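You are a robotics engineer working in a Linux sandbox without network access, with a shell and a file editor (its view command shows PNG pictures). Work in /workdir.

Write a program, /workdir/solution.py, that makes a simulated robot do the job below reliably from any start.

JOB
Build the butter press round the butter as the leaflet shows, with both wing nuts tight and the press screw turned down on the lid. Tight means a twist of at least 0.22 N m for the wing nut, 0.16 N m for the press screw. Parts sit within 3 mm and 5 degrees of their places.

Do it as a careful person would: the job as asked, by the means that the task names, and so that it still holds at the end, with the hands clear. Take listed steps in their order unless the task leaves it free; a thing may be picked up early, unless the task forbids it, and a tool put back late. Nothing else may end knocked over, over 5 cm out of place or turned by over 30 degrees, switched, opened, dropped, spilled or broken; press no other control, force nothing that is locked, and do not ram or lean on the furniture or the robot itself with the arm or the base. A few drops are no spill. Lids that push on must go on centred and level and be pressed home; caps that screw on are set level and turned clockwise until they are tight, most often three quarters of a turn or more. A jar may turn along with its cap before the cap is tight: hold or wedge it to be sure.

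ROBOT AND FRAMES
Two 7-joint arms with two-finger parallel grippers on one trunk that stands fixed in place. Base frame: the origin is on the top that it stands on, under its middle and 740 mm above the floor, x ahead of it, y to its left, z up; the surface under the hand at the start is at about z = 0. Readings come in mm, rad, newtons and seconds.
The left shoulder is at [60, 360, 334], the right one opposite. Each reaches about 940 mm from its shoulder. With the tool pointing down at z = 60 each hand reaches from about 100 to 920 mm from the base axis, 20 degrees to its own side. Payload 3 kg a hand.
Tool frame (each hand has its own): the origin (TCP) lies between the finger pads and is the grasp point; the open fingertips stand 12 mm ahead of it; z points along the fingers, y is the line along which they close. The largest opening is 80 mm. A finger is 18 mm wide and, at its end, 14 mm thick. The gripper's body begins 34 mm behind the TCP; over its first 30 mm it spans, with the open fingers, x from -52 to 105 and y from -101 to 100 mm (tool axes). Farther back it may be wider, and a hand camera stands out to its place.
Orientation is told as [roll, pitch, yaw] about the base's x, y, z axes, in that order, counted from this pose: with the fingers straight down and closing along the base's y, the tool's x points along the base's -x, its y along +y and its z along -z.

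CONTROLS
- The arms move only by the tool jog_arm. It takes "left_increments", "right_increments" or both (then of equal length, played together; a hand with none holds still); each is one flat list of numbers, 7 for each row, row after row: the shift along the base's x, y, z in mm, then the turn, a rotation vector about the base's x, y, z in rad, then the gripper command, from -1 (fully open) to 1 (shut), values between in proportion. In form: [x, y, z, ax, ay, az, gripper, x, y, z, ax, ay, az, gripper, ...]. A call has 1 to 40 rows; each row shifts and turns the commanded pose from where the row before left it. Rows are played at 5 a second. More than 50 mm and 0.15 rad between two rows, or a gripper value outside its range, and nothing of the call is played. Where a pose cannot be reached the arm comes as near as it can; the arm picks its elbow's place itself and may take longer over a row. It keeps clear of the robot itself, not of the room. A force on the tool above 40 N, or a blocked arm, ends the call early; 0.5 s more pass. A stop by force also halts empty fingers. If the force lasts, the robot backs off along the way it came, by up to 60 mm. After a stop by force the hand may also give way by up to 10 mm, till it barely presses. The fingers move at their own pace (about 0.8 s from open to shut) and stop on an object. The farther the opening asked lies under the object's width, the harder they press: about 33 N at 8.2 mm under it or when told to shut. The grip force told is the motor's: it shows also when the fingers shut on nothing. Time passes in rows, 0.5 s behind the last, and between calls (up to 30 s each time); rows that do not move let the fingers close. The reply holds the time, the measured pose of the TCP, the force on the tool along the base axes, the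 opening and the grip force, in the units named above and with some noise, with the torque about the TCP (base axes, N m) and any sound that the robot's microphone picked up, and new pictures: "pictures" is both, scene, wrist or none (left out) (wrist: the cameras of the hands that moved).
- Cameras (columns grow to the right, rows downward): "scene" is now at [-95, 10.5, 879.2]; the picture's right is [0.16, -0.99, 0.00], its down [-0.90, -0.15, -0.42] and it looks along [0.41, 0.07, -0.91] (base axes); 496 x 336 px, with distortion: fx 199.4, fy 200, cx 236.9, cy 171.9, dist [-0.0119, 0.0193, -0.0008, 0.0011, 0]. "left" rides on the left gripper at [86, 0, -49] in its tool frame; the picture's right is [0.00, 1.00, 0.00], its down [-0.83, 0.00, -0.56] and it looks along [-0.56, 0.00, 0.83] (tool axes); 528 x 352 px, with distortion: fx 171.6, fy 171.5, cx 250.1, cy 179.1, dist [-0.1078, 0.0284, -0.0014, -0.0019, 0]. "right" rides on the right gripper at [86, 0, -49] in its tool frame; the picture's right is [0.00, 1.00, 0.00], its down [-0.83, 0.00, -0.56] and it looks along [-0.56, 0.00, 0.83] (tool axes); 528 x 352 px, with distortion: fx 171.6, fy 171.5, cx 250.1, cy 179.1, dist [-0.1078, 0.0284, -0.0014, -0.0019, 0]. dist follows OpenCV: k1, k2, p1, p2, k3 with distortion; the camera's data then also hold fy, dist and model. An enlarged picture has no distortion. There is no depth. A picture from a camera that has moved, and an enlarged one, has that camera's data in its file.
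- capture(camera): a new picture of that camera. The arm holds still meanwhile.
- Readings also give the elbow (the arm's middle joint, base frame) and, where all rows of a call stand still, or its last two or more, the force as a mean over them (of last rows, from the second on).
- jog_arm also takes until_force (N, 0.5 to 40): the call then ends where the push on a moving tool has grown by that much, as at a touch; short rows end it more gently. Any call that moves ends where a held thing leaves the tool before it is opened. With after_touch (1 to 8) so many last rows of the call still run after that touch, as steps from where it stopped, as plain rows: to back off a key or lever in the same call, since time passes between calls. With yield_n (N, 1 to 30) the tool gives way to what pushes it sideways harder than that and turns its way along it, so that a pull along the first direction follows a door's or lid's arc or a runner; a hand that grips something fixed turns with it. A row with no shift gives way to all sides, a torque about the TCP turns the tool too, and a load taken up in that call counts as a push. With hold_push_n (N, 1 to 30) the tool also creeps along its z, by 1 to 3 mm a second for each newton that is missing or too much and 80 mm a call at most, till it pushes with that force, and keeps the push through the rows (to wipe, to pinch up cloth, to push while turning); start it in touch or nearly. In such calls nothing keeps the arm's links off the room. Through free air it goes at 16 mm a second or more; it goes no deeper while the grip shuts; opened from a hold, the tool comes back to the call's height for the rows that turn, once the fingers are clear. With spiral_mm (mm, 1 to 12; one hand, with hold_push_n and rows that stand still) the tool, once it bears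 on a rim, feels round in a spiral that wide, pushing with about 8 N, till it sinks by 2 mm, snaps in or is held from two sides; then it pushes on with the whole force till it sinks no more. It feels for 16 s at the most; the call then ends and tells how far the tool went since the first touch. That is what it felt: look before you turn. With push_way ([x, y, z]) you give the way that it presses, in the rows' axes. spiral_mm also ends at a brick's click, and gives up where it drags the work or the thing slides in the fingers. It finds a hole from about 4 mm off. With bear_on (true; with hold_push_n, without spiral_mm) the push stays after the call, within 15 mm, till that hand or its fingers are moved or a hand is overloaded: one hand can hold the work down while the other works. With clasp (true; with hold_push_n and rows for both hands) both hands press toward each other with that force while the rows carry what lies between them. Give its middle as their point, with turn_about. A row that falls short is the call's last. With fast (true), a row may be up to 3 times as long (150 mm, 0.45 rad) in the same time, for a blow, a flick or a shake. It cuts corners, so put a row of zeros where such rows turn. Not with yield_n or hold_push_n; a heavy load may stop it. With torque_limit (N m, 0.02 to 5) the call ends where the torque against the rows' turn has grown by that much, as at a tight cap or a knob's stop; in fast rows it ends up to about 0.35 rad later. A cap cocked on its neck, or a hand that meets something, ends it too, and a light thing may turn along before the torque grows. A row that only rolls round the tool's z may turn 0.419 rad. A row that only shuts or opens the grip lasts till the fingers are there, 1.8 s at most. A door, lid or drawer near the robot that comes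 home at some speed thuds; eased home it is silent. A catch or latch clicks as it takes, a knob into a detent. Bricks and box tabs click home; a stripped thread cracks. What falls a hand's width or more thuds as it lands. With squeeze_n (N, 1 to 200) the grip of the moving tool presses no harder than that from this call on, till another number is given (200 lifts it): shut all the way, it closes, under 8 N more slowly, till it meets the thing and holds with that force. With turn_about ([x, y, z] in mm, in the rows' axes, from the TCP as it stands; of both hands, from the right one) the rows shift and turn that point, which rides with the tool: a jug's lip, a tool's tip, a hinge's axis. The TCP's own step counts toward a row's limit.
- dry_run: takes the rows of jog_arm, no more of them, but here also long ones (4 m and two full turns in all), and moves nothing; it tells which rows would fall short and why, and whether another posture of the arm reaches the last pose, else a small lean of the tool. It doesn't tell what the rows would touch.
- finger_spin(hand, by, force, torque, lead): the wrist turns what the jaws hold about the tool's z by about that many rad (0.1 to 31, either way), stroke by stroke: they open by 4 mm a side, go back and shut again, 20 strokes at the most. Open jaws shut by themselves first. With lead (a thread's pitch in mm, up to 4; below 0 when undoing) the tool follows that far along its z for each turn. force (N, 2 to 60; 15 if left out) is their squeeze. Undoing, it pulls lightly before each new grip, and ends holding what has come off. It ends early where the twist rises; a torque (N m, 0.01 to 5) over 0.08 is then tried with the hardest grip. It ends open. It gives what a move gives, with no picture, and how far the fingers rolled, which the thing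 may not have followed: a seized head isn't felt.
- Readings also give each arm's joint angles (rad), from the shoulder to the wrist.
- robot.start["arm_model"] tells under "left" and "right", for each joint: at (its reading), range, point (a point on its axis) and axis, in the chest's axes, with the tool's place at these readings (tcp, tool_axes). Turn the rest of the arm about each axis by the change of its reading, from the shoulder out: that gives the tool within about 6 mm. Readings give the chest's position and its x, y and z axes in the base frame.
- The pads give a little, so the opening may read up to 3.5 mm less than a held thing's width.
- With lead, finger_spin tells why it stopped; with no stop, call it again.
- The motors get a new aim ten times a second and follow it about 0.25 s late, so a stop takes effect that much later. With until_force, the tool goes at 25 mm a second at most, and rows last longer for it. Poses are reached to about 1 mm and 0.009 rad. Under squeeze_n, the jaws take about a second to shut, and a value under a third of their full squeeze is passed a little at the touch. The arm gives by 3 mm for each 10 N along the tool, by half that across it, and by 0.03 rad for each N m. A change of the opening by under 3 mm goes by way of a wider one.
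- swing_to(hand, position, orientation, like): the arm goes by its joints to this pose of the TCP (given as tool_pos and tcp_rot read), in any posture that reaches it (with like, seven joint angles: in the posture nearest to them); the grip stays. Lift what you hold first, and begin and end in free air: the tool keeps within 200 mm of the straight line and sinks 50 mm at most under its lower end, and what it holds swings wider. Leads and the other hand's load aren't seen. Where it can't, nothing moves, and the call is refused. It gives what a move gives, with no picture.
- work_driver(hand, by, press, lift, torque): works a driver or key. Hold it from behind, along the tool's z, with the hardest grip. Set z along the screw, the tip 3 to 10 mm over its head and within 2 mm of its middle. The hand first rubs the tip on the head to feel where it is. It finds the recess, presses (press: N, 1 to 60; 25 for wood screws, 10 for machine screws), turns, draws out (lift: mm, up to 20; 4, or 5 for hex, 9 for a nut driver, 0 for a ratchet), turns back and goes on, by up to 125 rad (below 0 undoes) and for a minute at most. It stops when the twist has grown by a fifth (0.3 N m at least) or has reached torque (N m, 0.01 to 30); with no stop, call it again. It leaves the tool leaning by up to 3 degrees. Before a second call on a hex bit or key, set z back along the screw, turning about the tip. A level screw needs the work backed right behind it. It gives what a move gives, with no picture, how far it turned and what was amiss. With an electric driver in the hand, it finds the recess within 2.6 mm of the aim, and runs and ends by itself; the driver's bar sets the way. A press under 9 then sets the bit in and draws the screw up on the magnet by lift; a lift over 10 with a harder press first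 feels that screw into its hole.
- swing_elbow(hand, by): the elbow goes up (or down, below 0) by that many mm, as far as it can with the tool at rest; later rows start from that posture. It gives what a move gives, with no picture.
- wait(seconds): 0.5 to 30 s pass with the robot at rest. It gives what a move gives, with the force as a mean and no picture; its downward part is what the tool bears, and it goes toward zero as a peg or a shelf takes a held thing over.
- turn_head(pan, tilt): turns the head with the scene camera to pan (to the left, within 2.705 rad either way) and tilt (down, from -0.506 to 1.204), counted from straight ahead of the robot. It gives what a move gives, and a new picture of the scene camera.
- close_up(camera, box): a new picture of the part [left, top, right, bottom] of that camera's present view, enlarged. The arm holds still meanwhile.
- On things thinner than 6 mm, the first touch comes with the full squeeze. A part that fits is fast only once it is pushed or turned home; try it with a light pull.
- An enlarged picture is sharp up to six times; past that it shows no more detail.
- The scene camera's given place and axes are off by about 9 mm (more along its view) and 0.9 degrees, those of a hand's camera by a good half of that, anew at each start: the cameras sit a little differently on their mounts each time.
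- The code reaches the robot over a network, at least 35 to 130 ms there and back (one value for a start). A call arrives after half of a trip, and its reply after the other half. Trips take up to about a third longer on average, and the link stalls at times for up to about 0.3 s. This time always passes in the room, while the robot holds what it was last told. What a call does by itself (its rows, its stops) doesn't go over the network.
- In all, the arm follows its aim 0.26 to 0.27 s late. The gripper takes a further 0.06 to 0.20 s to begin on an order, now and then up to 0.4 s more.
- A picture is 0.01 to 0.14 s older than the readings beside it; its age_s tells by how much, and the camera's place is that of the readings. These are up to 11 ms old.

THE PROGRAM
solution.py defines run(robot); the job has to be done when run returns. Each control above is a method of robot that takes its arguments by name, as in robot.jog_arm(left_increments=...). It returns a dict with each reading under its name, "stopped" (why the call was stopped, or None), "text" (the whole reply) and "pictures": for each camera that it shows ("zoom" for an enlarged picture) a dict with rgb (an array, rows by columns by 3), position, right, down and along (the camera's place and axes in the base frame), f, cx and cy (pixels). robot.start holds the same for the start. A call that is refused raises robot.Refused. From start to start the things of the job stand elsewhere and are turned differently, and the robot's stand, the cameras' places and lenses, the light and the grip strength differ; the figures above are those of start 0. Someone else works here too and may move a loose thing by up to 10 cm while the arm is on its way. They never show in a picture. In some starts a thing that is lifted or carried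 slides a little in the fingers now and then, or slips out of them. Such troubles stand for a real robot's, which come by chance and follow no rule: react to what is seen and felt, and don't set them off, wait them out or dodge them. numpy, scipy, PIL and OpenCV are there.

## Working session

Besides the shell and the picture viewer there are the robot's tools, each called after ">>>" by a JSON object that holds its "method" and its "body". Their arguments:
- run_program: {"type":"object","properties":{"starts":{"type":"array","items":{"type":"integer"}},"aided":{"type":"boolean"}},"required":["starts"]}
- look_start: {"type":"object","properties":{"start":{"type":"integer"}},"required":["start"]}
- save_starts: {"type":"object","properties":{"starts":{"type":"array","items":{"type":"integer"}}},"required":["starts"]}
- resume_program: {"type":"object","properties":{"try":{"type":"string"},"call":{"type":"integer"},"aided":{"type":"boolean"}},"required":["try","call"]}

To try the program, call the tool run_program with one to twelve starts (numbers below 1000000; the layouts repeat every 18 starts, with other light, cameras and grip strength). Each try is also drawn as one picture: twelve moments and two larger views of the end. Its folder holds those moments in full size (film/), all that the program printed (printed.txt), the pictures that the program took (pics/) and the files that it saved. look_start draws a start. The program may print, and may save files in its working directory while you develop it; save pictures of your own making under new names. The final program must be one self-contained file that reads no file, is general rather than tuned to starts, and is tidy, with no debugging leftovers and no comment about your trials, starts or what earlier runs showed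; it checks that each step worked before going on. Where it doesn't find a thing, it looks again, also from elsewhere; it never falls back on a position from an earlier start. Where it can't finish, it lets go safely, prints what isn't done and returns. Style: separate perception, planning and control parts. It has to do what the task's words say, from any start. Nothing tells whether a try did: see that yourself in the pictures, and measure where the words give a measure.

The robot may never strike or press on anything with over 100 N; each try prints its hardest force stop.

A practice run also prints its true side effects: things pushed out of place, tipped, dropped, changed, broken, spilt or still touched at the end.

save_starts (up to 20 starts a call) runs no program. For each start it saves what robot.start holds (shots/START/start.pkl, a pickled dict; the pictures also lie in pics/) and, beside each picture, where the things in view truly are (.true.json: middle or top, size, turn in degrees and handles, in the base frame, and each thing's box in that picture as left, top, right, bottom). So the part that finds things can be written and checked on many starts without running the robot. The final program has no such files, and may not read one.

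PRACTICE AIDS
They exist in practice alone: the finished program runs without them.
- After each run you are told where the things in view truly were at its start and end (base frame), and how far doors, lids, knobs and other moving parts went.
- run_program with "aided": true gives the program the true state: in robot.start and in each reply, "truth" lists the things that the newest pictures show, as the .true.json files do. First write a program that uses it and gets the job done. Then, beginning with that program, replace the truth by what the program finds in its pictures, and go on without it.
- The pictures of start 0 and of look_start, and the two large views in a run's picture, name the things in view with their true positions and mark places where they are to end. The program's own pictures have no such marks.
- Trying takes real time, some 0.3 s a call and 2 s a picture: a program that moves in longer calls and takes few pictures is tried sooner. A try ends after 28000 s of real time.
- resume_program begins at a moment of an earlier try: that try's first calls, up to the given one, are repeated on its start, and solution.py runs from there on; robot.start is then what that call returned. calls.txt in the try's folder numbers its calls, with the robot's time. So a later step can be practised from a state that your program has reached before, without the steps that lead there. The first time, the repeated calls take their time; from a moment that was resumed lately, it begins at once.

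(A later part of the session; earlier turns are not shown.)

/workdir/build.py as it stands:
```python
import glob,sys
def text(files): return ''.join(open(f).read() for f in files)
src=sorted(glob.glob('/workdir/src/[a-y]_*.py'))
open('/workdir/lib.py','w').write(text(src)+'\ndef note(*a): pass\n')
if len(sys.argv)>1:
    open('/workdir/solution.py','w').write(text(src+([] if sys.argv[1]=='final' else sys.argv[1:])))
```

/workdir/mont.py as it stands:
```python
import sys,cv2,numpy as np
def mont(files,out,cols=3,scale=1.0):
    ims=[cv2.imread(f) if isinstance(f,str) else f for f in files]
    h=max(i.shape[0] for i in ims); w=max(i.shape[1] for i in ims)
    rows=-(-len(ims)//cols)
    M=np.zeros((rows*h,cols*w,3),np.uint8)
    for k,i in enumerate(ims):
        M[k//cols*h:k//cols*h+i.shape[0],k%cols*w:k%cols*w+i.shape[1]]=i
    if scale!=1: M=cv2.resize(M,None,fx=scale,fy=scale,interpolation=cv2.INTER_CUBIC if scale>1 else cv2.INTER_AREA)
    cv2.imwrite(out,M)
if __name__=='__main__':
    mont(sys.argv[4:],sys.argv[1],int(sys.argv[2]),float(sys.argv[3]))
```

```bash
cd /workdir && cat src/d_planning.py
```

```text
# ======================================================================================
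# Planning
# ======================================================================================

READY_HEIGHT = 330.0    # an empty hand swings from place to place at this height
LOOK_HEIGHT = 70.0      # the hand looks at a part from this far above its grasp
HOVER_HEIGHT = 9.0      # and at the seat with the part this far above all that it could touch
APPROACH_GAP = 16.0     # how much wider than a part the fingers open to take it
RELEASE_GAP = 7.0       # and to let it go
ROW = 40.0, 0.13        # the longest shift and turn of one row
WORK_AREA = (120, 600), (-420, 540)     # where parts may be set down
MOULD = Shape().solid(span(80), span(50), (TOP, RIM + 20))
TRUNK = Thing("trunk", Shape().cylinder(0, 0, 45, (0, 900))
              .cylinder(60, 360, 65, (0, 420)).cylinder(60, -360, 65, (0, 420)))


@dataclass(eq=False)
class Step:
    """One step of the leaflet: where its parts go on the board, and how they may be held."""
    name: str
    seats: list
    entry: float            # how far over its seat the part comes clear
    depth: float            # how far it must rise from where it comes, and the fingers over it
    width: float            # its thickness between the pads
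    floor: float            # the height on it down to which the fingertips may reach
    headings: tuple         # of the hand; at zero the fingers close along the part's y
    offsets: tuple = (0,)
    tilts: tuple = (0,)
    squeeze: float = 200
    push: float = 12
    torque: float = 0       # what a threaded part is tightened to

    def grasps(self):
        """Tool poses in the part's frame, each with a cost that favours the upright and central ones."""
        for yaw, offset, tilt in itertools.product(self.headings, self.offsets, self.tilts):
            height = self.floor + 12 * np.cos(tilt) + 9.5 * np.sin(tilt)
            cost = abs(offset - 8 * tilt) / 12 + tilt * (20 if self.torque else 3)
            yield cost, turn(z=yaw) @ shift(offset, 0, height) @ turn(y=tilt) @ DOWN

    def alike(self, seat):
        """The poses in which the part fills a seat equally well."""
        period = np.pi / 4 if self.torque else KINDS[self.name].period
        return [seat @ turn(z=yaw) for yaw in np.arange(0, 6.2, period)]


ALONG, ACROSS, AROUND = (0, np.pi), span(np.pi / 2), tuple(np.arange(12) * np.pi / 6)
TILTS = 0, 0.15, 0.3, 0.45, 0.6
STEPS = {step.name: step for step in [
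    Step("plate", [shift(z=TOP - 8)], 8, 15, 53, 9.5, ALONG, (-20, -10, 0, 10, 20), TILTS, push=8),
    Step("butter", [shift(z=TOP + 10)], 2, 30, 48, 14, ALONG, (-20, -10, 0, 10), TILTS, squeeze=14, push=3),
    Step("side", [shift(0, -34.5, TOP - 10), shift(0, 34.5, TOP - 10) @ turn(z=np.pi)], 60, 18, 14, 62,
         ALONG, (0,), TILTS[:4]),
    Step("end", [shift(x, 0, TOP) for x in span(56.5)], 64, 22, 13, 52, ACROSS, (0, 5, 10, 15, 20), TILTS[2:]),
    Step("clamp", [shift(x, 0, RIM - 29) for x in span(70.5)], 29, 12, 13, 29.8, ACROSS, (15, 20, 25, 30, 35), TILTS),
    Step("lid", [shift(z=RIM - 14)], 14, 22, 24, 16, AROUND, (0,), TILTS[:4], push=6),
    Step("crossbar", [shift(z=SHOULDER)], 32, 22, 34, 3, ALONG, (-40, -20, 0, 20, 40), (0, 0.25, 0.5)),
    Step("nut", [shift(x, 0, SHOULDER + 20) for x in span(POST)], 12, 25, 17, 1.5, ALONG, (0,), TILTS[:3],
         push=4, torque=0.36),
    Step("screw", [shift(z=RIM + 20)], 36, 22, 40.5, 53, AROUND, push=4, torque=0.27),
]}


def raised(pose, height):
    return shift(z=height) @ pose


def camera_over(target, distance, yaw, pitch, camera):
    """The tool pose from which a hand's camera, whose pose in the tool is given, looks at a point."""
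    pose = turn(z=yaw) @ turn(y=pitch) @ DOWN
    return shift(*(target - apply(pose @ camera, [0, 0, distance]))) @ pose


def hand_heading(tool):
    return float(np.arctan2(-tool[0, 1], tool[1, 1]))


def path(start, end, extra_turns=0, row=ROW, eased=True):
    """Row by row from one tool pose to another; the heading changes the short way, plus whole turns."""
    spin = wrap(hand_heading(end) - hand_heading(start)) + 2 * np.pi * extra_turns
    lean = rotation_vector(inverse(turn(z=spin) @ start) @ end)
    way = end[:3, 3] - start[:3, 3]
    length = max(norm(way) / row[0], (np.hypot(spin, norm(lean)) + abs(lean[2])) / row[1], 1e-3)
    shares = np.linspace(0, 1, int(np.ceil(length * (1.57 if eased else 1))) + 1)[1:]
    poses = []
    for share in (1 - np.cos(np.pi * shares)) / 2 if eased else shares:
        poses.append(turn(z=share * spin) @ start @ turn(*share * lean))
        poses[-1][:3, 3] = start[:3, 3] + share * way
    return poses


def stroke(start, axis, angle, drop=0.0, row=0.13):
    """Row by row a turn about an upright axis through a point, sinking evenly by drop."""
    shares = np.linspace(0, 1, int(np.ceil(abs(angle) / row)) + 1)[1:]
    return [shift(*axis) @ shift(z=-share * drop) @ turn(z=share * angle) @ shift(*-axis) @ start for share in shares]


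class Obstacles:
    """Things as oriented boxes, to measure how far something keeps from them."""

    def __init__(self, things):
        boxes = [thing.shape.hull_boxes() for thing in things]
        self.centres = np.vstack([apply(thing.pose, box.mean(1)) for thing, box in zip(things, boxes)])
        self.halves = np.vstack([(box[:, 1] - box[:, 0]) / 2 for box in boxes])
        self.axes = np.vstack([[thing.pose[:3, :3].T] * len(box) for thing, box in zip(things, boxes)])

    def clearance(self, shape, pose):
        """A lower bound on the gap, by separating axes; below zero they overlap."""
        boxes, own = shape.hull_boxes(), pose[:3, :3].T
        crossed = np.cross(own[None, :, None], self.axes[:, None]).reshape(-1, 9, 3)
        ways = unit(np.concatenate([np.broadcast_to(own, self.axes.shape), self.axes, crossed], axis=1))
        apart = np.abs(ways @ apply(pose, boxes.mean(1)).T - ways @ self.centres[:, :, None])
        apart -= np.abs(ways @ own.T) @ (boxes[:, 1] - boxes[:, 0]).T / 2
        apart -= np.abs(ways @ self.axes.transpose(0, 2, 1)) @ self.halves[:, :, None]
        return float(np.where(np.abs(ways).sum(2, keepdims=True) > 0.5, apart, -np.inf).max(1).min())


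def is_clear(poses, loads, obstacles, gap=14):
    """loads are the shapes that move with the tool, each with its pose in the tool's frame."""
    return all(obstacles.clearance(shape, pose @ place) > gap for pose in poses for shape, place in loads)


@dataclass
class Route:
    """Tool poses row by row, the joint angles at their end, and the least room that the joints had."""
    poses: list
    joints: np.ndarray
    room: float = np.inf


class Arm:
    """The kinematics of one arm."""

    ROOM = 0.1          # how far, in rad, planned moves keep from the joints' ends
    ELBOW = 0.5, 3.1    # the ends of joint 4, with that room, between as good as stretched and folded
    WRIST = 210, 88     # from the TCP back to the last link, and from there across to the wrist
    FOLDED = 240        # the wrist keeps this far from the shoulder where it has the choice

    def __init__(self, model, chest):
        self.zero, self.limits = np.array(model["at"]), np.array(model["range"], float)
        self.limits[3] = self.ELBOW
        self.points, self.axes = np.array(model["point"]) + chest, unit(np.array(model["axis"]))
        self.tool = shift(*np.add(model["tcp"], chest))
        self.tool[:3, :3] = Rotation.from_matrix(np.transpose(model["tool_axes"])).as_matrix()
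        self.descents = {}

    def forward(self, joints):
        """The tool's pose, and its Jacobian."""
        links = np.tile(np.eye(4), (7, 1, 1))
        links[:, :3, :3] = Rotation.from_rotvec(self.axes * (joints - self.zero)[:, None]).as_matrix()
        links[:, :3, 3] = self.points - np.einsum("kij,kj->ki", links[:, :3, :3], self.points)
        links = np.array(list(itertools.accumulate(links, np.matmul)))
        points = np.einsum("kij,kj->ki", links[:, :3, :3], self.points) + links[:, :3, 3]
        axes = np.einsum("kij,kj->ki", links[:, :3, :3], self.axes)
        pose = links[-1] @ self.tool
        return pose, np.hstack([np.cross(axes, pose[:3, 3] - points), axes]).T

    def follow(self, route, poses):
        """The route carried on through these poses, with the least joint motion."""
        joints, room, weights = route.joints, route.room, np.array([1, 1, 1, 300, 300, 300])
        for target in poses + poses[-1:]:
            pose, jacobian = self.forward(joints)
            jacobian, error = jacobian * weights[:, None], difference(pose, target) * weights
            joints = joints + jacobian.T @ np.linalg.solve(jacobian @ jacobian.T + 25 * np.eye(6), error)
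            room = min(room, (np.minimum(joints - self.limits[:, 0], self.limits[:, 1] - joints)
                              * [1, 1, 1, 1.3, 1, 1, 0.6]).min())
            if room < 0:
                break
        return Route(route.poses + poses, joints, room if norm(error) < 15 else min(room, -1))

    def posture(self, pose):
        """A route that consists of this pose alone, reached with the elbow straight up."""
        way = pose[:3, 3] - self.points[0]
        joints = np.array([self.axes[0, 2] * np.arctan2(way[1], way[0]), 0, 0, 1.9, 0, 1.2, 0])
        spin = np.sign(self.axes[6, 2]) * (hand_heading(pose) - hand_heading(self.forward(joints)[0]))
        joints[6] = self.limits[6].mean() + wrap(spin - self.limits[6].mean())
        route = self.follow(Route([], joints), path(self.forward(joints)[0], pose, row=(70, 0.3), eased=False))
        return Route([pose], route.joints, route.room)

    def fold(self, pose):
        """How far the wrist is from the shoulder."""
        way = apply(inverse(pose), self.points[0]) + [0, 0, self.WRIST[0]]
        return np.hypot(way[2], np.hypot(*way[:2]) - self.WRIST[1])

    def outward(self, pose, least=FOLDED):
        """The pose moved away from the shoulder, if need be, till the arm need not fold too much."""
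        for _ in range(8):
            lack = least - self.fold(pose)
            if lack < 0.3:
                break
            pose = shift(*lack * unit((pose[:3, 3] - self.points[0]) * [1, 1, 0])) @ pose
        return pose

    def leg(self, start, end, extra_turns=0):
        """A path that bends round the shoulder where the straight one would come too near it."""
        least, poses = min(self.FOLDED, self.fold(start), self.fold(end)), [start]
        for pose in path(start, end, extra_turns):
            bent = self.outward(pose, least)
            too_far = norm(bent[:3, 3] - poses[-1][:3, 3]) > ROW[0] + 5
            poses += path(poses[-1], bent, eased=False) if too_far else [bent]
        return poses[1:]

    def through(self, route, waypoints):
        """The route carried on through waypoints, turning whichever way round the wrist can."""
        for end in waypoints:
            start = route.poses[-1]
            if route.room < 0 or np.allclose(start, end, atol=1e-4):
                continue
            options = [self.follow(route, self.leg(start, end))]
            wrist = options[0].joints[6] - self.limits[6].mean()
            if abs(wrist) > np.ptp(self.limits[6]) / 2 - 3 * self.ROOM:
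                options.append(self.follow(route, self.leg(start, end, -np.sign(wrist * self.axes[6, 2]))))
            route = max(options, key=lambda option: option.room)
        return route

    def over(self, pose, height):
        return self.outward(raised(pose, height - pose[2, 3]))

    def descent(self, pose, depth):
        """The route from high above down to a pose, the last stretch of it plumb."""
        key = pose.tobytes(), depth
        if key not in self.descents:
            waypoints = [self.outward(raised(pose, max(LOOK_HEIGHT, depth))), raised(pose, depth), pose]
            hopeless = self.fold(pose) > 730 or self.fold(waypoints[1]) < 200
            self.descents[key] = (Route([pose], self.zero, -1) if hopeless else
                                  self.through(self.posture(self.over(pose, READY_HEIGHT)), waypoints))
        return self.descents[key]

    def reaches(self, pose, depth=30):
        return self.descent(pose, depth).room >= self.ROOM

    def transit(self, route, end, loads, obstacles, room=ROOM):
        """The route carried on to a pose: up, across at the lowest clear height, and down. Or None."""
        start, room = route.poses[-1], min(room, route.room)
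        lowest, tries = max(start[2, 3], end[2, 3]), 0
        for by_middle, level in itertools.product((False, True), np.arange(lowest, max(lowest, 340) + 1, 20)):
            over = [self.over(start, level), self.over(end, level)]
            if by_middle:
                over[1:1] = [shift(400, 0, level) @ shift(*-pose[:3, 3]) @ pose for pose in over]
            legs = (path(a, b, row=(50, 0.6), eased=False) for a, b in zip(over, over[1:]))
            if not is_clear(itertools.chain(over[:1], *legs), loads, obstacles):
                continue
            climb = self.through(route, over[:1])
            across = self.through(climb, over[1:])
            whole = self.through(across, [end])
            stretches = ((whole.poses[len(route.poses):len(climb.poses)], 1),
                         (whole.poses[len(climb.poses):len(across.poses):2], 10),
                         (whole.poses[len(across.poses):], 1))
            if whole.room >= room and all(is_clear(poses, loads, obstacles, gap) for poses, gap in stretches):
                return whole
            tries += 1
            if tries > 3:
                break
        return None


@dataclass
class Plan:
    """Which hand takes which part how, and to which pose."""
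    cost: float
    hand: "Hand"
    part: Thing
    grasp: np.ndarray       # the tool in the part's frame
    goal: np.ndarray        # the part in the base frame
    route: Route = None


def crowding(tool, opening, obstacles):
    """What it costs that the hand comes near other things in this pose."""
    body = obstacles.clearance(HAND_BODY, tool)
    fingers = obstacles.clearance(finger_shape(opening), tool) if body > 2.5 else 0
    return np.inf if fingers < 0.3 else (max(13 - body, 0) / 4) ** 2 + max(1.5 - fingers, 0) / 2


def plan_moves(step, parts, goals, hands, scene, seated=True, dearest=25):
    """Ways to bring one of the parts to one of the goals, the best first."""
    ideas, entry = [], step.entry if seated else 0
    for part in parts:
        others = Obstacles([thing for thing in scene if thing is not part])
        for cost, grasp in step.grasps():
            cost += crowding(part.pose @ grasp, step.width + APPROACH_GAP, others)
            for goal in goals if cost < dearest else []:
                total = cost + crowding(goal @ grasp, step.width + RELEASE_GAP, others)
                total += abs(wrap(heading(goal) - heading(part.pose))) / 6
                ideas += [Plan(total + hand.reluctance(part.pose), hand, part, grasp, goal) for hand in hands]
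    for plan in sorted((idea for idea in ideas if idea.cost < dearest), key=lambda idea: idea.cost):
        arm, pick, place = plan.hand.arm, plan.part.pose @ plan.grasp, plan.goal @ plan.grasp
        if not (arm.reaches(pick, step.depth) and arm.reaches(place, entry + HOVER_HEIGHT)):
            continue
        hand = [(hand_shape(step.width + APPROACH_GAP), shift())]
        others = Obstacles([thing for thing in scene if thing is not plan.part])
        route = arm.descent(pick, step.depth)
        if not is_clear(route.poses[::2], hand, others, gap=0):
            continue
        load = [(hand_shape(step.width), shift()), (plan.part.shape, inverse(plan.grasp))]
        route = arm.through(route, [raised(pick, step.depth)])
        route = arm.transit(route, raised(place, entry + HOVER_HEIGHT), load, others)
        route = route and arm.through(route, [place])
        if route and seated and step.torque:
            route = arm.follow(route, stroke(place, plan.goal[:3, 3], -np.pi - 0.2))
        if route and route.room >= arm.ROOM:
            plan.route = route
            yield plan


def free_spots(part, scene):
    """Poses on the table where the part would stand clear of all else, the best first."""
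    obstacles, spots = Obstacles([thing for thing in scene if thing is not part]), []
    low, high = np.array(WORK_AREA).T
    yaws = heading(part.pose) + np.array([0, -0.15, 0.15, -0.8, 0.8, np.pi / 2])
    for x, y, yaw in itertools.product(*(np.arange(*ends, 20) for ends in WORK_AREA), yaws):
        pose = shift(x, y) @ turn(z=yaw)
        corners = apply(pose, part.shape.corners())[:, :2]
        if (corners > low).all() and (corners < high).all():
            gap = obstacles.clearance(part.shape, raised(pose, 1))
            if gap > 8:
                spots.append((norm(pose[:2, 3] - part.pose[:2, 3]) / 15 - min(gap, 30), pose))
    return [pose for _, pose in sorted(spots, key=lambda pair: pair[0])]


def plan_detours(step, part, goals, hands, scene, later=(), dearest=5):
    """Ways to set a part down where a hand can take it on to a goal, also with the later things about."""
    future = [thing for thing in scene if thing is not part] + list(later)
    obstacles, opening = Obstacles(future), step.width + APPROACH_GAP
    grasps = sorted(step.grasps(), key=lambda pair: pair[0])
    grasps = [(cost, grasp) for cost, grasp in grasps if cost < dearest]
    givers = [hand for hand in hands if any(hand.arm.reaches(part.pose @ grasp, step.depth) for _, grasp in step.grasps())]
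    takers = [hand for hand in hands if any(hand.arm.reaches(goal @ grasp) for goal in goals for _, grasp in grasps)]
    spots = (spot for spot in free_spots(part, future)
             if all(any(280 < hand.arm.fold(raised(spot, 125) @ DOWN) < 660 for hand in group) for group in (givers, takers))
             and any(cost + crowding(spot @ grasp, opening, obstacles) < dearest - 1 for cost, grasp in grasps))
    for spot in itertools.islice(spots, 25):
        there = next(plan_moves(step, [part], step.alike(spot)[::4 if step.torque else 1], givers, scene, False), None)
        moved = part.at(spot)
        if there and next(plan_moves(step, [moved], goals, takers, future + [moved], dearest=dearest), None):
            yield there


def plan_rake(bar, scene):
    """Where open fingers dip in behind a bar that lies too near something, and where they draw it to."""
    step, others = STEPS[bar.name], Obstacles([thing for thing in scene if thing is not bar])
    frame = bar.pose @ turn(z=np.pi / 2 * np.sign(bar.pose[0, 1]))      # its x points away from the robot
    upright = min(step.grasps(), key=lambda pair: pair[0])[1]
    pulls = [(-distance * frame[:3, 0]) for distance in range(0, 100, 4)]
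    gaps = [min(others.clearance(HAND_BODY, shift(*pull) @ bar.pose @ upright),
                others.clearance(bar.shape, shift(*pull) @ bar.pose) + 4, 14) for pull in pulls]
    pull = pulls[int(np.argmax(gaps))]
    if gaps[0] > 8 or not pull.any():
        return None
    rakes = []
    for lean, along in itertools.product((0, 0.1, 0.17, 0.25), (0, -20, 20)):
        dip = frame @ shift(step.width / 2 + 14 + 4 * lean, along, 22 + 9.5 * lean) @ turn(y=-lean) @ DOWN
        end = shift(*(pull - 4 * frame[:3, 0])) @ dip
        gap = min(others.clearance(hand_shape(70), pose) for pose in (dip, end))
        rakes.append((min(gap, 10) - 5 * lean - abs(along) / 20, dip, end))
    gap, dip, end = max(rakes, key=lambda rake: rake[0])
    note('rake', gap, pull)  # DEBUG
    return dip, end
```

```bash
cd /workdir && cat src/e_control.py; cat t1.py; cat t2.py; cat dv.py
```

```text
# ======================================================================================
# Control
# ======================================================================================

class Trouble(Exception):
    """A step did not go as planned; it may be tried again."""


class Dropped(Trouble):
    """The held part left the fingers."""


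class Hand:
    """One arm with its gripper and its camera. aim is the pose that it was last sent to."""

    def __init__(self, robot, side):
        self.robot, self.side, self.sign = robot, side, 1 if side == "left" else -1
        self.arm = Arm(robot.start["arm_model"][side], np.array(robot.start["chest position"]))
        self.read(robot.start)
        self.aim, self.opening = self.pose, 80.0
        self.mount = Thing("camera mount", None)
        self.lens = robot.start["pictures"][side]
        self.camera = inverse(self.pose) @ View(self.lens, self.mount).stated
        self.rest = shift(440, self.sign * 500, 380) @ DOWN

    def read(self, reply):
        self.pose = shift(*reply[f"{self.side}_tool_pos"])
        self.pose[:3, :3] = Rotation.from_euler("xyz", reply[f"{self.side}_tcp_rot"]).as_matrix() @ DOWN[:3, :3]
        self.joints = np.array(reply[f"{self.side}_joint angles"])
        self.width = reply[f"{self.side}_grip_width"]
        self.force = np.array(reply[f"{self.side}_force"])
        self.torque = np.array(reply[f"{self.side}_ft_torque"])

    def reluctance(self, pose):
        """A small cost that leaves each side of the table to its own hand."""
        return -self.sign * pose[1, 3] / 300

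    def here(self):
        return Route([self.aim], self.joints)

    def increments(self, poses):
        rows = [[*difference(a, b), 1 - self.opening / 40] for a, b in zip([self.aim] + poses, poses)]
        return {f"{self.side}_increments": np.ravel(rows).tolist()}

    def can_follow(self, route):
        """Asks the robot whether it could go this way."""
        poses = route.poses[::-int(np.ceil(len(route.poses) / 40))][::-1]
        try:
            text = self.robot.dry_run(**self.increments(poses))["text"]
        except self.robot.Refused:
            return True     # too long to be asked in one piece; each move is still checked as it ends
        note('dry', text[:200] if "every row" not in text else 'ok')  # DEBUG
        return "every row is in reach" in text

    def play(self, poses, **options):
        """Goes through the poses, one a row. Tells why the move was stopped, or None."""
        for first in range(0, len(poses), 40):
            batch = poses[first:first + 40]
            reply = self.robot.jog_arm(**self.increments(batch), **options)
            self.read(reply)
            self.aim = self.pose if reply["stopped"] else batch[-1]
            self.reply = reply  # DEBUG
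            if reply["stopped"]:
                note('stop', reply["stopped"][:90], self.pose[:3, 3], self.force, self.torque)  # DEBUG
                if "left the tool" in reply["stopped"]:
                    raise Dropped("the part slipped out of the fingers")
                return reply["stopped"]
        return None

    def travel(self, poses):
        """A move through free air, which must arrive."""
        if self.play(poses + poses[-1:]):
            raise Trouble("the hand met something on its way")
        error = difference(self.pose, self.aim)
        if norm(error[:3]) > 6 or norm(error[3:]) > 0.05:
            note('short', error, self.joints)  # DEBUG
            self.aim = self.pose
            raise Trouble("the arm fell short")

    def go(self, pose):
        self.travel(path(self.aim, pose))

    def touch(self, pose, force):
        """Goes slowly and straight toward a pose; tells whether it met something on the way."""
        return bool(self.play(path(self.aim, pose, row=(4, 0.05), eased=False), until_force=force))

    def set_opening(self, opening, **options):
        self.opening = float(np.clip(opening, 0, 80))
        self.play([self.aim], **options)

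    def look(self, points):
        """An undistorted close-up that shows the points as large as can be."""
        local = apply(inverse(self.pose @ self.camera), points)
        rays = (local[:, :2] / local[:, 2:].clip(min=1)).clip(-1.6, 1.6)
        square = (rays ** 2).sum(1, keepdims=True).clip(max=2.5)
        k1, k2 = self.lens["dist"][:2]
        pixels = rays * (1 + k1 * square + k2 * square ** 2) * self.lens["f"] + [self.lens["cx"], self.lens["cy"]]
        whole = np.array(self.lens["rgb"].shape[1::-1], float)
        low, high = pixels.min(0).clip(0, whole), pixels.max(0).clip(0, whole)
        size = whole * np.clip(((high - low) / whole).max(), 1 / 6, 1)
        corner = ((low + high - size) / 2).clip(0, whole - size)
        reply = self.robot.close_up(camera=self.side, box=np.r_[corner, corner + size].round().astype(int).tolist())
        fingers = Thing("fingers", finger_shape(self.width + 0.6), self.pose)
        return View(reply["pictures"]["zoom"], self.mount, [fingers])
from dv import *
import sys
np.set_printoptions(precision=1,suppress=True,linewidth=200)
ims=[]
for s in map(int,sys.argv[1:]):
    S=pickle.load(open(f'runs/006_start{s}/shots.pkl','rb')); T=truth_things(S[0]['truth0'])
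    M={h:Thing(h,None) for h in('left','right')}
    V=[view_of(x,M) if x['box'] else None for x in S]
    t0=time.time()
    b=detect([PlanView(V[3])],'board',[])
    sig=np.array([5,5,10,.012,.012,.012])
    vs=[V[i] for i in(3,4,5,6,7,8)]
    fit(vs,[b],{b:ON_TABLE,M['left']:sig,M['right']:sig},[b],12)
    print(s,'  cal',err(b,T),min(round(agreement([v],b,[b]),2) for v in vs))
    P=[PlanView(V[i]) for i in(0,1,3)]; scene=[b]
    for p in P: scene+=p.leaflets()
    print([ (t.pose[:2,3],t.shape.boxes[0][1,1]) for t in scene[1:]],[(t['centre'],t['yaw']) for t in S[0]['truth0'] if t['name']=='leaflet'])
    for n in list(KINDS)[1:]:
        for k in range(COUNTS.get(n,1)):
            t=detect(P,n,scene)
            if t is None: print('  ',n,'NONE'); continue
            scene.append(t); e=err(t,T)
            if n=='butter': scene.append(Thing('dish',DISH,t.pose))
            print(e,'BAD' if np.abs(e).max()>4 else '')
    cl=[c for p in P for c in p.clutter(scene)]
    print(round(time.time()-t0,1))
    for p in P[:2]:
        im=draw(p.view,[t for t in scene if t.kind],scene)
        for c in cl+[t for t in scene if not t.kind]:
            cv2.polylines(im,[(p.view.project(apply(c.pose,c.shape.corners()[[0,2,6,4]]))*2).astype(np.int32)],True,(255,0,255),2)
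        ims.append(im)
    pickle.dump((scene+cl,{h:m.pose for h,m in M.items()}),open(f'tmp/scene{s}.pkl','wb'))
mont(ims,f'tmp/a{sys.argv[1]}.png',4,.4)
from dv import *
import sys,lib,json,glob
lib.note=lambda *a:print('   ',*a)
np.set_printoptions(precision=1,suppress=True,linewidth=200)
class H:
    def __init__(s,side,st):
        s.side=side; s.arm=Arm(st['arm_model'][side],np.array(st['chest position'])); s.sg=1 if side=='left' else -1
    def reluctance(s,p): return -s.sg*p[1,3]/300
for s in map(int,sys.argv[1:]):
    scene,_=pickle.load(open(f'tmp/scene{s}.pkl','rb')); st=pickle.load(open(f'shots/{s}/start.pkl','rb'))
    scene.append(TRUNK); hands=[H(h,st) for h in('left','right')]; B=scene[0]; built=[]
    print('start',s)
    bar=[t for t in scene if t.name=='crossbar'][0]; t0=time.time()
    rk=plan_rake(bar,scene)
    if rk: print('  rake',rk[1][:3,3]-rk[0][:3,3],[bool(hh.arm.reaches(rk[0])) for hh in hands]); d=rk[1][:3,3]-rk[0][:3,3]; bar.pose=shift(*(d-4*unit(d)))@bar.pose
    step=STEPS['crossbar']; goals=step.alike(B.pose@step.seats[0]); later=[Thing('m',MOULD,B.pose)]
    if not next(plan_moves(step,[bar],goals,hands,scene+later,dearest=5),None):
        p=next(plan_detours(step,bar,goals,hands,scene,later),None)
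        print('  park',bar.pose[:2,3],p and (p.hand.side,round(p.cost,1),p.goal[:2,3],round(heading(p.goal),2),Obstacles([t for t in scene if t is not bar]).clearance(bar.shape,p.goal)),time.time()-t0)
        if p: bar.pose=p.goal
    for n,step in STEPS.items():
        seats=list(step.seats)
        while seats:
            t0=time.time()
            parts=[t for t in scene if t.name==n and t not in built]
            goals=[B.pose@g for x in seats for g in step.alike(x)]
            p=next(plan_moves(step,parts,goals,hands,scene),None)
            if p is None:
                q=next(plan_detours(step,parts[0],goals,hands,scene),None); print('   RELAY',n,parts[0].pose[:2,3],q and (q.hand.side,q.goal[:2,3]),time.time()-t0)
                if q: parts[0].pose=q.goal; p=next(plan_moves(step,parts,goals,hands,scene),None)
            if p is None: print('  ',n,'NONE',[t.pose[:2,3] for t in parts],round(time.time()-t0,1)); parts[0].pose=B.pose@seats.pop(); built.append(parts[0]); continue
            O=Obstacles([t for t in scene if t is not p.part])
            print('  ',n,p.part.pose[:2,3],p.hand.side,'cost %.1f'%p.cost,'g',p.grasp[:3,3],'tilt %.2f'%np.arccos(-p.grasp[2,2]),'body',*['%.1f'%O.clearance(HAND_BODY,x@p.grasp) for x in(p.part.pose,p.goal)],'room %.2f'%p.route.room,'rows',len(p.route.poses),'t',round(time.time()-t0,1))
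            p.part.pose=p.goal; built.append(p.part)
            seats.pop(int(np.argmin([norm((B.pose@x-p.goal)[:3,3]) for x in seats])))
from lib import *
import pickle,time
from mont import mont
NAMES={'press board':'board','pattern plate':'plate','butter block':'butter','long mould side':'side','short mould end':'end','brass clamp':'clamp','pressing lid':'lid','crossbar':'crossbar','wing nut':'nut','press screw':'screw','grooved block':'rack','holding block':'block'}
def pose_of(p):
    T=shift(*p[0]); T[:3,:3]=p[1]; return T
def view_of(s,mounts,w=80):
    return View(s['pic'],mounts[s['hand']],[Thing('f',finger_shape(w),pose_of(s['pose']))])
def truth_things(T):
    out=[]
    for t in T:
        if t['name'] in NAMES:
            n=NAMES[t['name']];k=KINDS[n]; out.append(Thing(n,k.shape,shift(*t['centre'][:2],k.foot)@turn(z=np.radians(t['yaw'])),k))
    return out
def draw(view,things,scene=None,s=2):
    im=np.ascontiguousarray(cv2.resize(view.image[...,::-1].clip(0,255).astype(np.uint8),None,fx=s,fy=s,interpolation=cv2.INTER_CUBIC))
    for m in match_edges([view],things,things if scene is None else scene,0):
        g,a=m.errors(1.3*m.blur)
        for u,b in zip(m.pixels,a): cv2.circle(im,tuple(int(v) for v in ((u+.5)*s-.5)*16),16,(0,255,0) if b>.4 else (0,0,255),-1,cv2.LINE_AA,4)
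    return im
def err(t,T):
    c=[x for x in T if x.name==t.name]
    if not c: return np.zeros(3)
    x=min(c,key=lambda x:norm(x.pose[:2,3]-t.pose[:2,3])); p=t.kind.period
    return np.r_[t.pose[:2,3]-x.pose[:2,3], np.degrees((heading(t.pose)-heading(x.pose)+p/2)%p-p/2) if p else 0]
```

```bash
cd /workdir && ls runs runs/00[3-5]* runs/006_start1 pics tmp start0/pics shots/0 shots/0/pics; cat dev_reach.py | head -40; cat shots/0/pics/*scene.true.json | head -120
```

```text
pics:

runs:
002_start0
003_start0
004_start0
005_start0
006_start1
006_start12
006_start13
006_start16
006_start17
006_start2
006_start3
006_start4
006_start5
006_start6
006_start7
006_start8
007_start0

runs/003_start0:
calls.txt
film
film.png
pics
printed.txt
shots.pkl
solution.py

runs/004_start0:
calls.txt
film
film.png
pics
printed.txt
shots.pkl
solution.py

runs/005_start0:
calls.txt
film
film.png
pics
printed.txt
shots.pkl
solution.py

runs/006_start1:
calls.txt
film
film.png
pics
printed.txt
shots.pkl
solution.py

shots/0:
pics
start.pkl

shots/0/pics:
000_left.json
000_left.png
000_left.true.json
000_right.json
000_right.png
000_right.true.json
000_scene.json
000_scene.png
000_scene.true.json

start0/pics:
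000_left.json
000_left.png
000_right.json
000_right.png
000_scene.json
000_scene.png

tmp:
P.pkl
PL.pkl
a.png
a1.png
a2.png
a7.png
b.png
c.png
col.py
d.py
m0.png
m1.png
m1.py
o1
o2
o3.txt
post.py
scene1.pkl
scene12.pkl
scene13.pkl
scene16.pkl
scene17.pkl
scene2.pkl
scene3.pkl
scene4.pkl
scene5.pkl
scene6.pkl
scene7.pkl
scene8.pkl


def note(*a): pass
def run(robot):
    np.set_printoptions(precision=2,suppress=True,linewidth=200)
    L,R=Hand(robot,'left'),Hand(robot,'right')
    out=open('log.txt','w')
    def go(h,p):
        r=h.arm.through(h.here(),[p])
        try: h.travel(r.poses[1:])
        except Trouble as e: print(e,file=out)
        print(h.side,p[:3,3],'err',difference(h.pose,p),'\n   q',h.joints,'\n   m',r.joints,'room %.2f'%r.room,file=out)
    for h in(L,R): go(h,raised(h.aim,380-h.aim[2,3])); go(h,h.rest)
    for h in (L,R):
      for B,yaw in (((237,472),-117),((241,462),-68),((296,459),-84)):
        for hd in (0,np.pi):
          for t in (0,.3,.45,.6):
            res=[]
            for z in (32,80,130):
                p=shift(*B,z)@turn(z=np.radians(yaw)+hd)@turn(y=t)@DOWN
                a=h.arm.outward(raised(p,30),420)
                r=h.arm.through(h.here(),[raised(a,300-a[2,3]),a,p])
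                poses=r.poses[::-int(np.ceil(len(r.poses)/40))][::-1]
                tx=robot.dry_run(**h.increments(poses))['text']
                res.append(('ok' if 'every row' in tx else tx[tx.find('('):tx.find('(')+150].replace('\n',' '),round(float(r.room),2)))
            print(h.side,B,hd>0,t,res,file=out)
    for p in (shift(300,60,250)@turn(z=1.5)@DOWN,shift(200,-200,150)@turn(z=-1.5)@DOWN,shift(300,60,250)@turn(z=-4)@turn(y=.5)@DOWN,shift(300,470,150)@turn(z=-1.5)@turn(y=-.5)@DOWN,shift(300,-60,250)@DOWN,L.rest): go(L,p)
    for p in (shift(300,60,250)@turn(z=1.5)@DOWN,shift(200,200,150)@turn(z=1.5)@DOWN,shift(300,60,250)@turn(z=4)@turn(y=.5)@DOWN,shift(220,-160,150)@turn(z=1.5)@turn(y=.5)@DOWN,shift(300,60,250)@DOWN,R.rest): go(R,p)
    out.close()
{"time_s": 0.0, "things": [{"name": "press board", "centre": [291.0, 64.0, 79.0], "size": [260.0, 140.0, 158.0], "yaw": -100.0, "tilt": 0, "foot_top_z": [0.0, 158.0], "box": [204, 150, 266, 195]}, {"name": "pattern plate", "centre": [258.0, 298.0, 9.0], "size": [98.0, 53.0, 18.0], "yaw": -82.0, "tilt": 0, "foot_top_z": [0.0, 18.0], "box": [175, 165, 197, 177]}, {"name": "butter block", "centre": [237.0, 472.0, 24.0], "size": [92.0, 48.0, 40.0], "yaw": -117.0, "tilt": 0, "foot_top_z": [4.0, 44.0], "box": [138, 159, 160, 174]}, {"name": "long mould side", "centre": [409.0, 325.0, 45.0], "size": [156.0, 14.0, 74.0], "yaw": -100.0, "tilt": 0, "foot_top_z": [8.0, 82.0], "box": [170, 130, 203, 149]}, {"name": "short mould end", "centre": [471.0, -159.0, 40.0], "size": [13.0, 64.0, 64.0], "yaw": -86.0, "tilt": 0, "foot_top_z": [8.0, 72.0], "box": [284, 134, 289, 150]}, {"name": "brass clamp", "centre": [357.0, -133.0, 18.0], "size": [13.0, 99.0, 36.0], "yaw": -82.0, "tilt": 0, "foot_top_z": [0.0, 36.0], "box": [276, 155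, 282, 176]}, {"name": "long mould side", "centre": [460.0, 316.0, 45.0], "size": [156.0, 14.0, 74.0], "yaw": -100.0, "tilt": 0, "foot_top_z": [8.0, 82.0], "box": [175, 122, 207, 140]}, {"name": "short mould end", "centre": [475.0, -218.0, 40.0], "size": [13.0, 64.0, 64.0], "yaw": -86.0, "tilt": 0, "foot_top_z": [8.0, 72.0], "box": [296, 135, 303, 152]}, {"name": "brass clamp", "centre": [169.0, -180.0, 18.0], "size": [13.0, 99.0, 36.0], "yaw": -121.0, "tilt": 0, "foot_top_z": [0.0, 36.0], "box": [278, 195, 295, 215]}, {"name": "pressing lid", "centre": [366.0, -233.0, 17.0], "size": [98.0, 53.0, 34.0], "yaw": -74.0, "tilt": 0, "foot_top_z": [0.0, 34.0], "box": [288, 161, 311, 174]}, {"name": "crossbar", "centre": [463.0, 74.0, 11.0], "size": [250.0, 34.0, 22.0], "yaw": -81.0, "tilt": 0, "foot_top_z": [0.0, 22.0], "box": [215, 137, 264, 146]}, {"name": "wing nut", "centre": [272.0, -255.0, 11.0], "size": [42.0, 17.0, 23.0], "yaw": -57.0, "tilt": 0, "foot_top_z": [0.0, 23.0], "box": [300, 183, 308, 188]}, {"name": "wing nut", "centre": [167.0, -255.0, 11.0], "size": [42.0, 17.0, 23.0], "yaw": -70.0, "tilt": 0, "foot_top_z": [0.0, 23.0], "box": [299, 206, 308, 211]}, {"name": "press screw", "centre": [479.0, -276.0, 44.0], "size": [42.0, 41.0, 72.0], "yaw": -86.0, "tilt": 0, "foot_top_z": [8.0, 80.0], "box": [308, 137, 318, 148]}, {"name": "leaflet", "centre": [621.0, 122.0, 133.0], "size": [420.0, 193.0, 265.0], "yaw": -87.0, "tilt": 0, "foot_top_z": [0.0, 265.0], "box": [189, 62, 285, 135]}, {"name": "holding block", "centre": [475.0, -218.0, 12.0], "size": [170.0, 86.0, 24.0], "yaw": -86.0, "tilt": 0, "foot_top_z": [0.0, 24.0], "box": [280, 137, 316, 157]}]}
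```

View /workdir/start0/pics/000_scene.png

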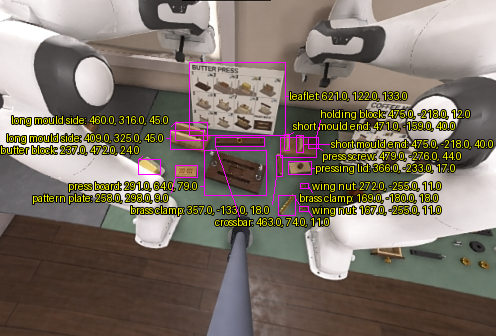

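```bash
cd /workdir && ls runs/002_start0/pics runs/003_start0/pics runs/004_start0/pics runs/005_start0/pics runs/006_start3/pics | grep -v json | tr '\n' ' '; cat mont.py; cat runs/006_start3/solution.py | tail -50
```

```text
runs/002_start0/pics: 000_left.png 000_right.png 000_scene.png 001_zoom.png 002_zoom.png 003_zoom.png 004_zoom.png 005_zoom.png 006_zoom.png 007_zoom.png 008_zoom.png 009_zoom.png  runs/003_start0/pics: 000_left.png 000_right.png 000_scene.png 004_right.png 005_zoom.png 006_zoom.png 009_right.png 010_zoom.png 011_zoom.png 013_right.png 014_zoom.png 015_zoom.png 018_right.png 019_zoom.png 020_zoom.png 022_right.png 023_zoom.png 024_zoom.png 028_zoom.png 030_zoom.png 032_zoom.png 035_zoom.png 037_zoom.png 039_zoom.png 042_zoom.png 044_zoom.png 046_zoom.png 049_zoom.png 051_zoom.png 053_zoom.png 056_zoom.png 058_zoom.png 060_zoom.png 065_zoom.png 068_zoom.png 070_zoom.png 072_zoom.png 074_zoom.png 077_zoom.png 079_zoom.png 081_zoom.png 084_zoom.png 088_zoom.png 089_zoom.png  runs/004_start0/pics: 000_left.png 000_right.png 000_scene.png 045_zoom.png 047_zoom.png 049_zoom.png 052_zoom.png 054_zoom.png 055_zoom.png 057_zoom.png 058_zoom.png 059_right.png 061_right.png 072_right.png 075_zoom.png 079_zoom.png 082_zoom.png 100_right.png 104_zoom.png 107_zoom.png 110_zoom.png 128_right.png 131_zoom.png 135_zoom.png 138_zoom.png 156_right.png 159_zoom.png 163_zoom.png 166_zoom.png 184_right.png 187_zoom.png 190_zoom.png 194_zoom.png  runs/005_start0/pics: 000_left.png 000_right.png 000_scene.png 009_zoom.png 010_zoom.png 011_zoom.png 012_zoom.png 013_zoom.png 014_zoom.png 015_zoom.png 030_zoom.png 033_zoom.png 037_zoom.png 040_zoom.png 061_zoom.png 065_zoom.png 068_zoom.png 072_zoom.png 093_zoom.png 096_zoom.png 100_zoom.png 103_zoom.png 124_zoom.png 128_zoom.png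 131_zoom.png 134_zoom.png 154_zoom.png 157_zoom.png 161_zoom.png 164_zoom.png 186_zoom.png 191_zoom.png 194_zoom.png 197_zoom.png  runs/006_start3/pics: 000_left.png 000_right.png 000_scene.png 003_zoom.png 004_zoom.png 005_right.png 009_zoom.png 012_zoom.png 016_zoom.png 022_zoom.png 026_zoom.png 029_zoom.png import sys,cv2,numpy as np
def mont(files,out,cols=3,scale=1.0):
    ims=[cv2.imread(f) if isinstance(f,str) else f for f in files]
    h=max(i.shape[0] for i in ims); w=max(i.shape[1] for i in ims)
    rows=-(-len(ims)//cols)
    M=np.zeros((rows*h,cols*w,3),np.uint8)
    for k,i in enumerate(ims):
        M[k//cols*h:k//cols*h+i.shape[0],k%cols*w:k%cols*w+i.shape[1]]=i
    if scale!=1: M=cv2.resize(M,None,fx=scale,fy=scale,interpolation=cv2.INTER_CUBIC if scale>1 else cv2.INTER_AREA)
    cv2.imwrite(out,M)
if __name__=='__main__':
    mont(sys.argv[4:],sys.argv[1],int(sys.argv[2]),float(sys.argv[3]))
        return r
    def go(s,h,p,R,step=40,verbose=True,**k):
        r=s.jog(h,s.rows(h,p,R,step),**k)
        p1,R1=s.pose(h)
        if verbose: print(h,'go',np.round(p,1),'err',np.round(p1-p,2),np.round(Rot.from_matrix(R1@R.T).as_rotvec(),4),'q',s.last[h+'_joint angles'],'F',s.last[h+'_force'],'t',s.last['clock'])
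        return r
    def view(s,h,target,dist,yaw,pitch=0,roll=0):
        R=Rz(yaw)@Ry(pitch)@Rx(roll)@R0
        c=np.array(target)-dist*(R@CAMZ)
        return s.go(h,c-R@CAMP,R)
    def shot(s,h,box=None,tag=''):
        r=s.r.capture(camera=h) if box is None else s.r.close_up(camera=h,box=[int(b) for b in box])
        pic=list(r['pictures'].values())[0]
        s.shots.append(dict(pic=pic,hand=h,tag=tag,box=box,truth=r.get('truth'),pose=s.pose(h) if h!='scene' else None))
        return r
    def zoom(s,h,z,tag='',c=(250,179)):
        w,hh=264/z,176/z
        return s.shot(h,[c[0]-w,c[1]-hh,c[0]+w,c[1]+hh],tag)
    def save(s,f='shots.pkl'): pickle.dump(s.shots,open(f,'wb'))
def still(x,h,n=2,**k): return x.jog(h,[[0,0,0,0,0,0,x.g[h]]]*n,**k)
def width2g(w): return 1-2*w/80
def grip(x,h,w,**k):
    x.g[h]=width2g(w); return still(x,h,1,**k)
def yawR(deg):
    a=(deg+90)%180-90
    return Rz(np.radians(a))@R0
def run(robot):
    x=X(robot)
    def both(pl,Rl,pr,Rr):
        a=x.rows('left',pl,Rl); b=x.rows('right',pr,Rr); n=max(len(a),len(b))+1
        z=[[0,0,0,0,0,0,-1]]
        a=a+z*(n-len(a)); b=b+z*(n-len(b))
        r=x.upd(robot.jog_arm(left_increments=[float(v) for r in a for v in r],right_increments=[float(v) for r in b for v in r]))
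        if r['stopped']: print(r['stopped'])
    def cam(c,yaw,pitch):
        R=Rz(yaw)@Ry(pitch)@R0; return np.array(c)-R@CAMP,R
    pl,_=x.pose('left'); pr,_=x.pose('right')
    both([pl[0],pl[1],390],R0,[pr[0],pr[1],390],R0)
    both(*cam([400,360,440],0,.596),*cam([400,-240,440],0,.596))
    x.shot('left',[109,60,391,248],'survey'); x.shot('right',[109,60,391,248],'survey'); x.shot('right',None,'wide')
    print(x.last['left_joint angles'],x.last['right_joint angles'])
    B=[t for t in robot.start['truth'] if t['name']=='press board'][0]['centre']; B=np.array([B[0],B[1],40])
    for h,sg in(('right',1),('left',-1)):
        x.go(h,*cam([400,60,430],0,.5)); still(x,h,1); x.shot(h,[118,80,382,256],'mid')
        for yaw,pitch,d in((1.4*sg,.45,300),(-.3*sg,.05,300)):
            x.view(h,B,d,yaw,pitch); still(x,h,1); x.zoom(h,1.8,'cal')
        x.go(h,*cam([400,60,430],0,.5))
        x.go(h,*cam([400,-240 if sg>0 else 360,440],0,.596))
    for s in x.shots: s['truth0']=robot.start['truth']
    x.save()
```

```bash
cd /workdir && OMP_NUM_THREADS=1 python build.py && OMP_NUM_THREADS=1 python t1.py 3 13 7 17 | grep -v '^\[' | head -40
```

```text
3   cal [ 0.9  0.2 -0.2] 0.85
12.9
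13   cal [ 0.7 -0.  -0.8] 0.79
12.3
7   cal [ 0.2 -0.6 -0.6] 0.84
12.6
17   cal [-0.1  0.2 -0.1] 0.86
12.9
```

View /workdir/tmp/a3.png

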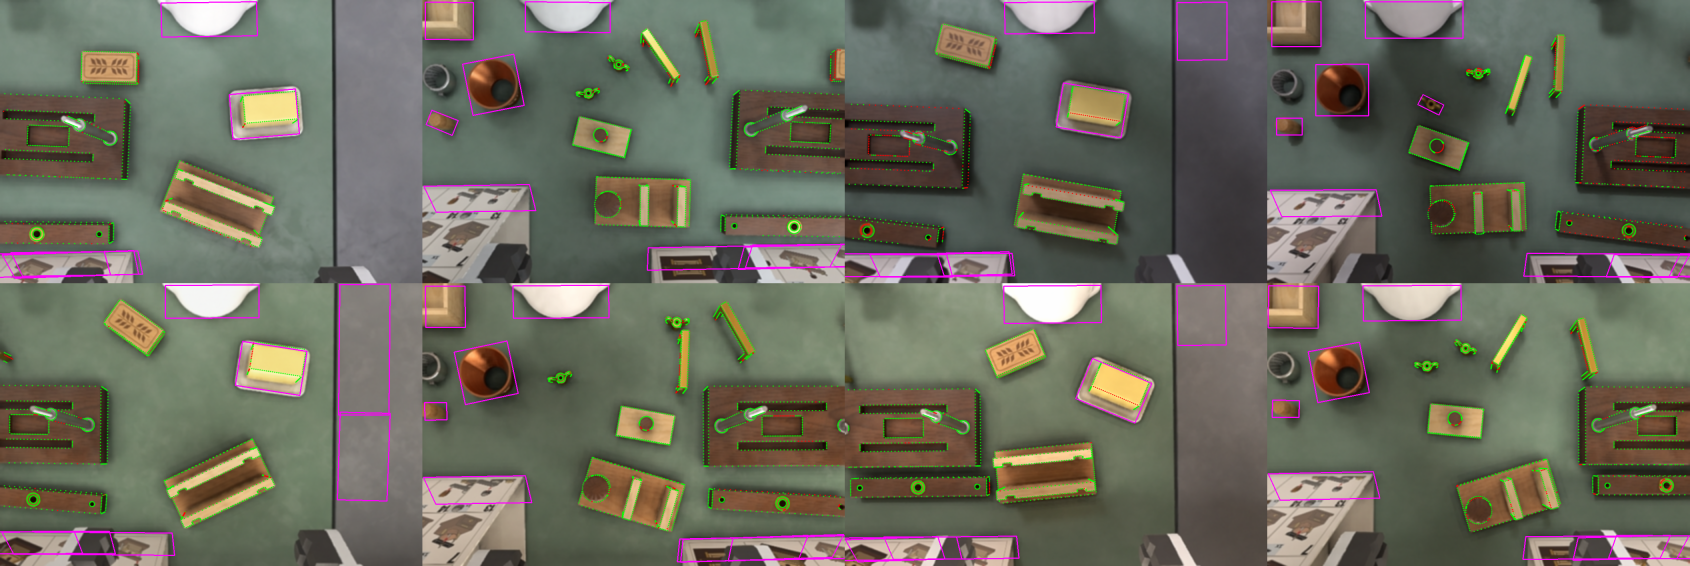

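```bash
cd /workdir && python mont.py tmp/b.png 3 1 runs/002_start0/pics/00[1-9]_zoom.png
```

```text
(no output)
```

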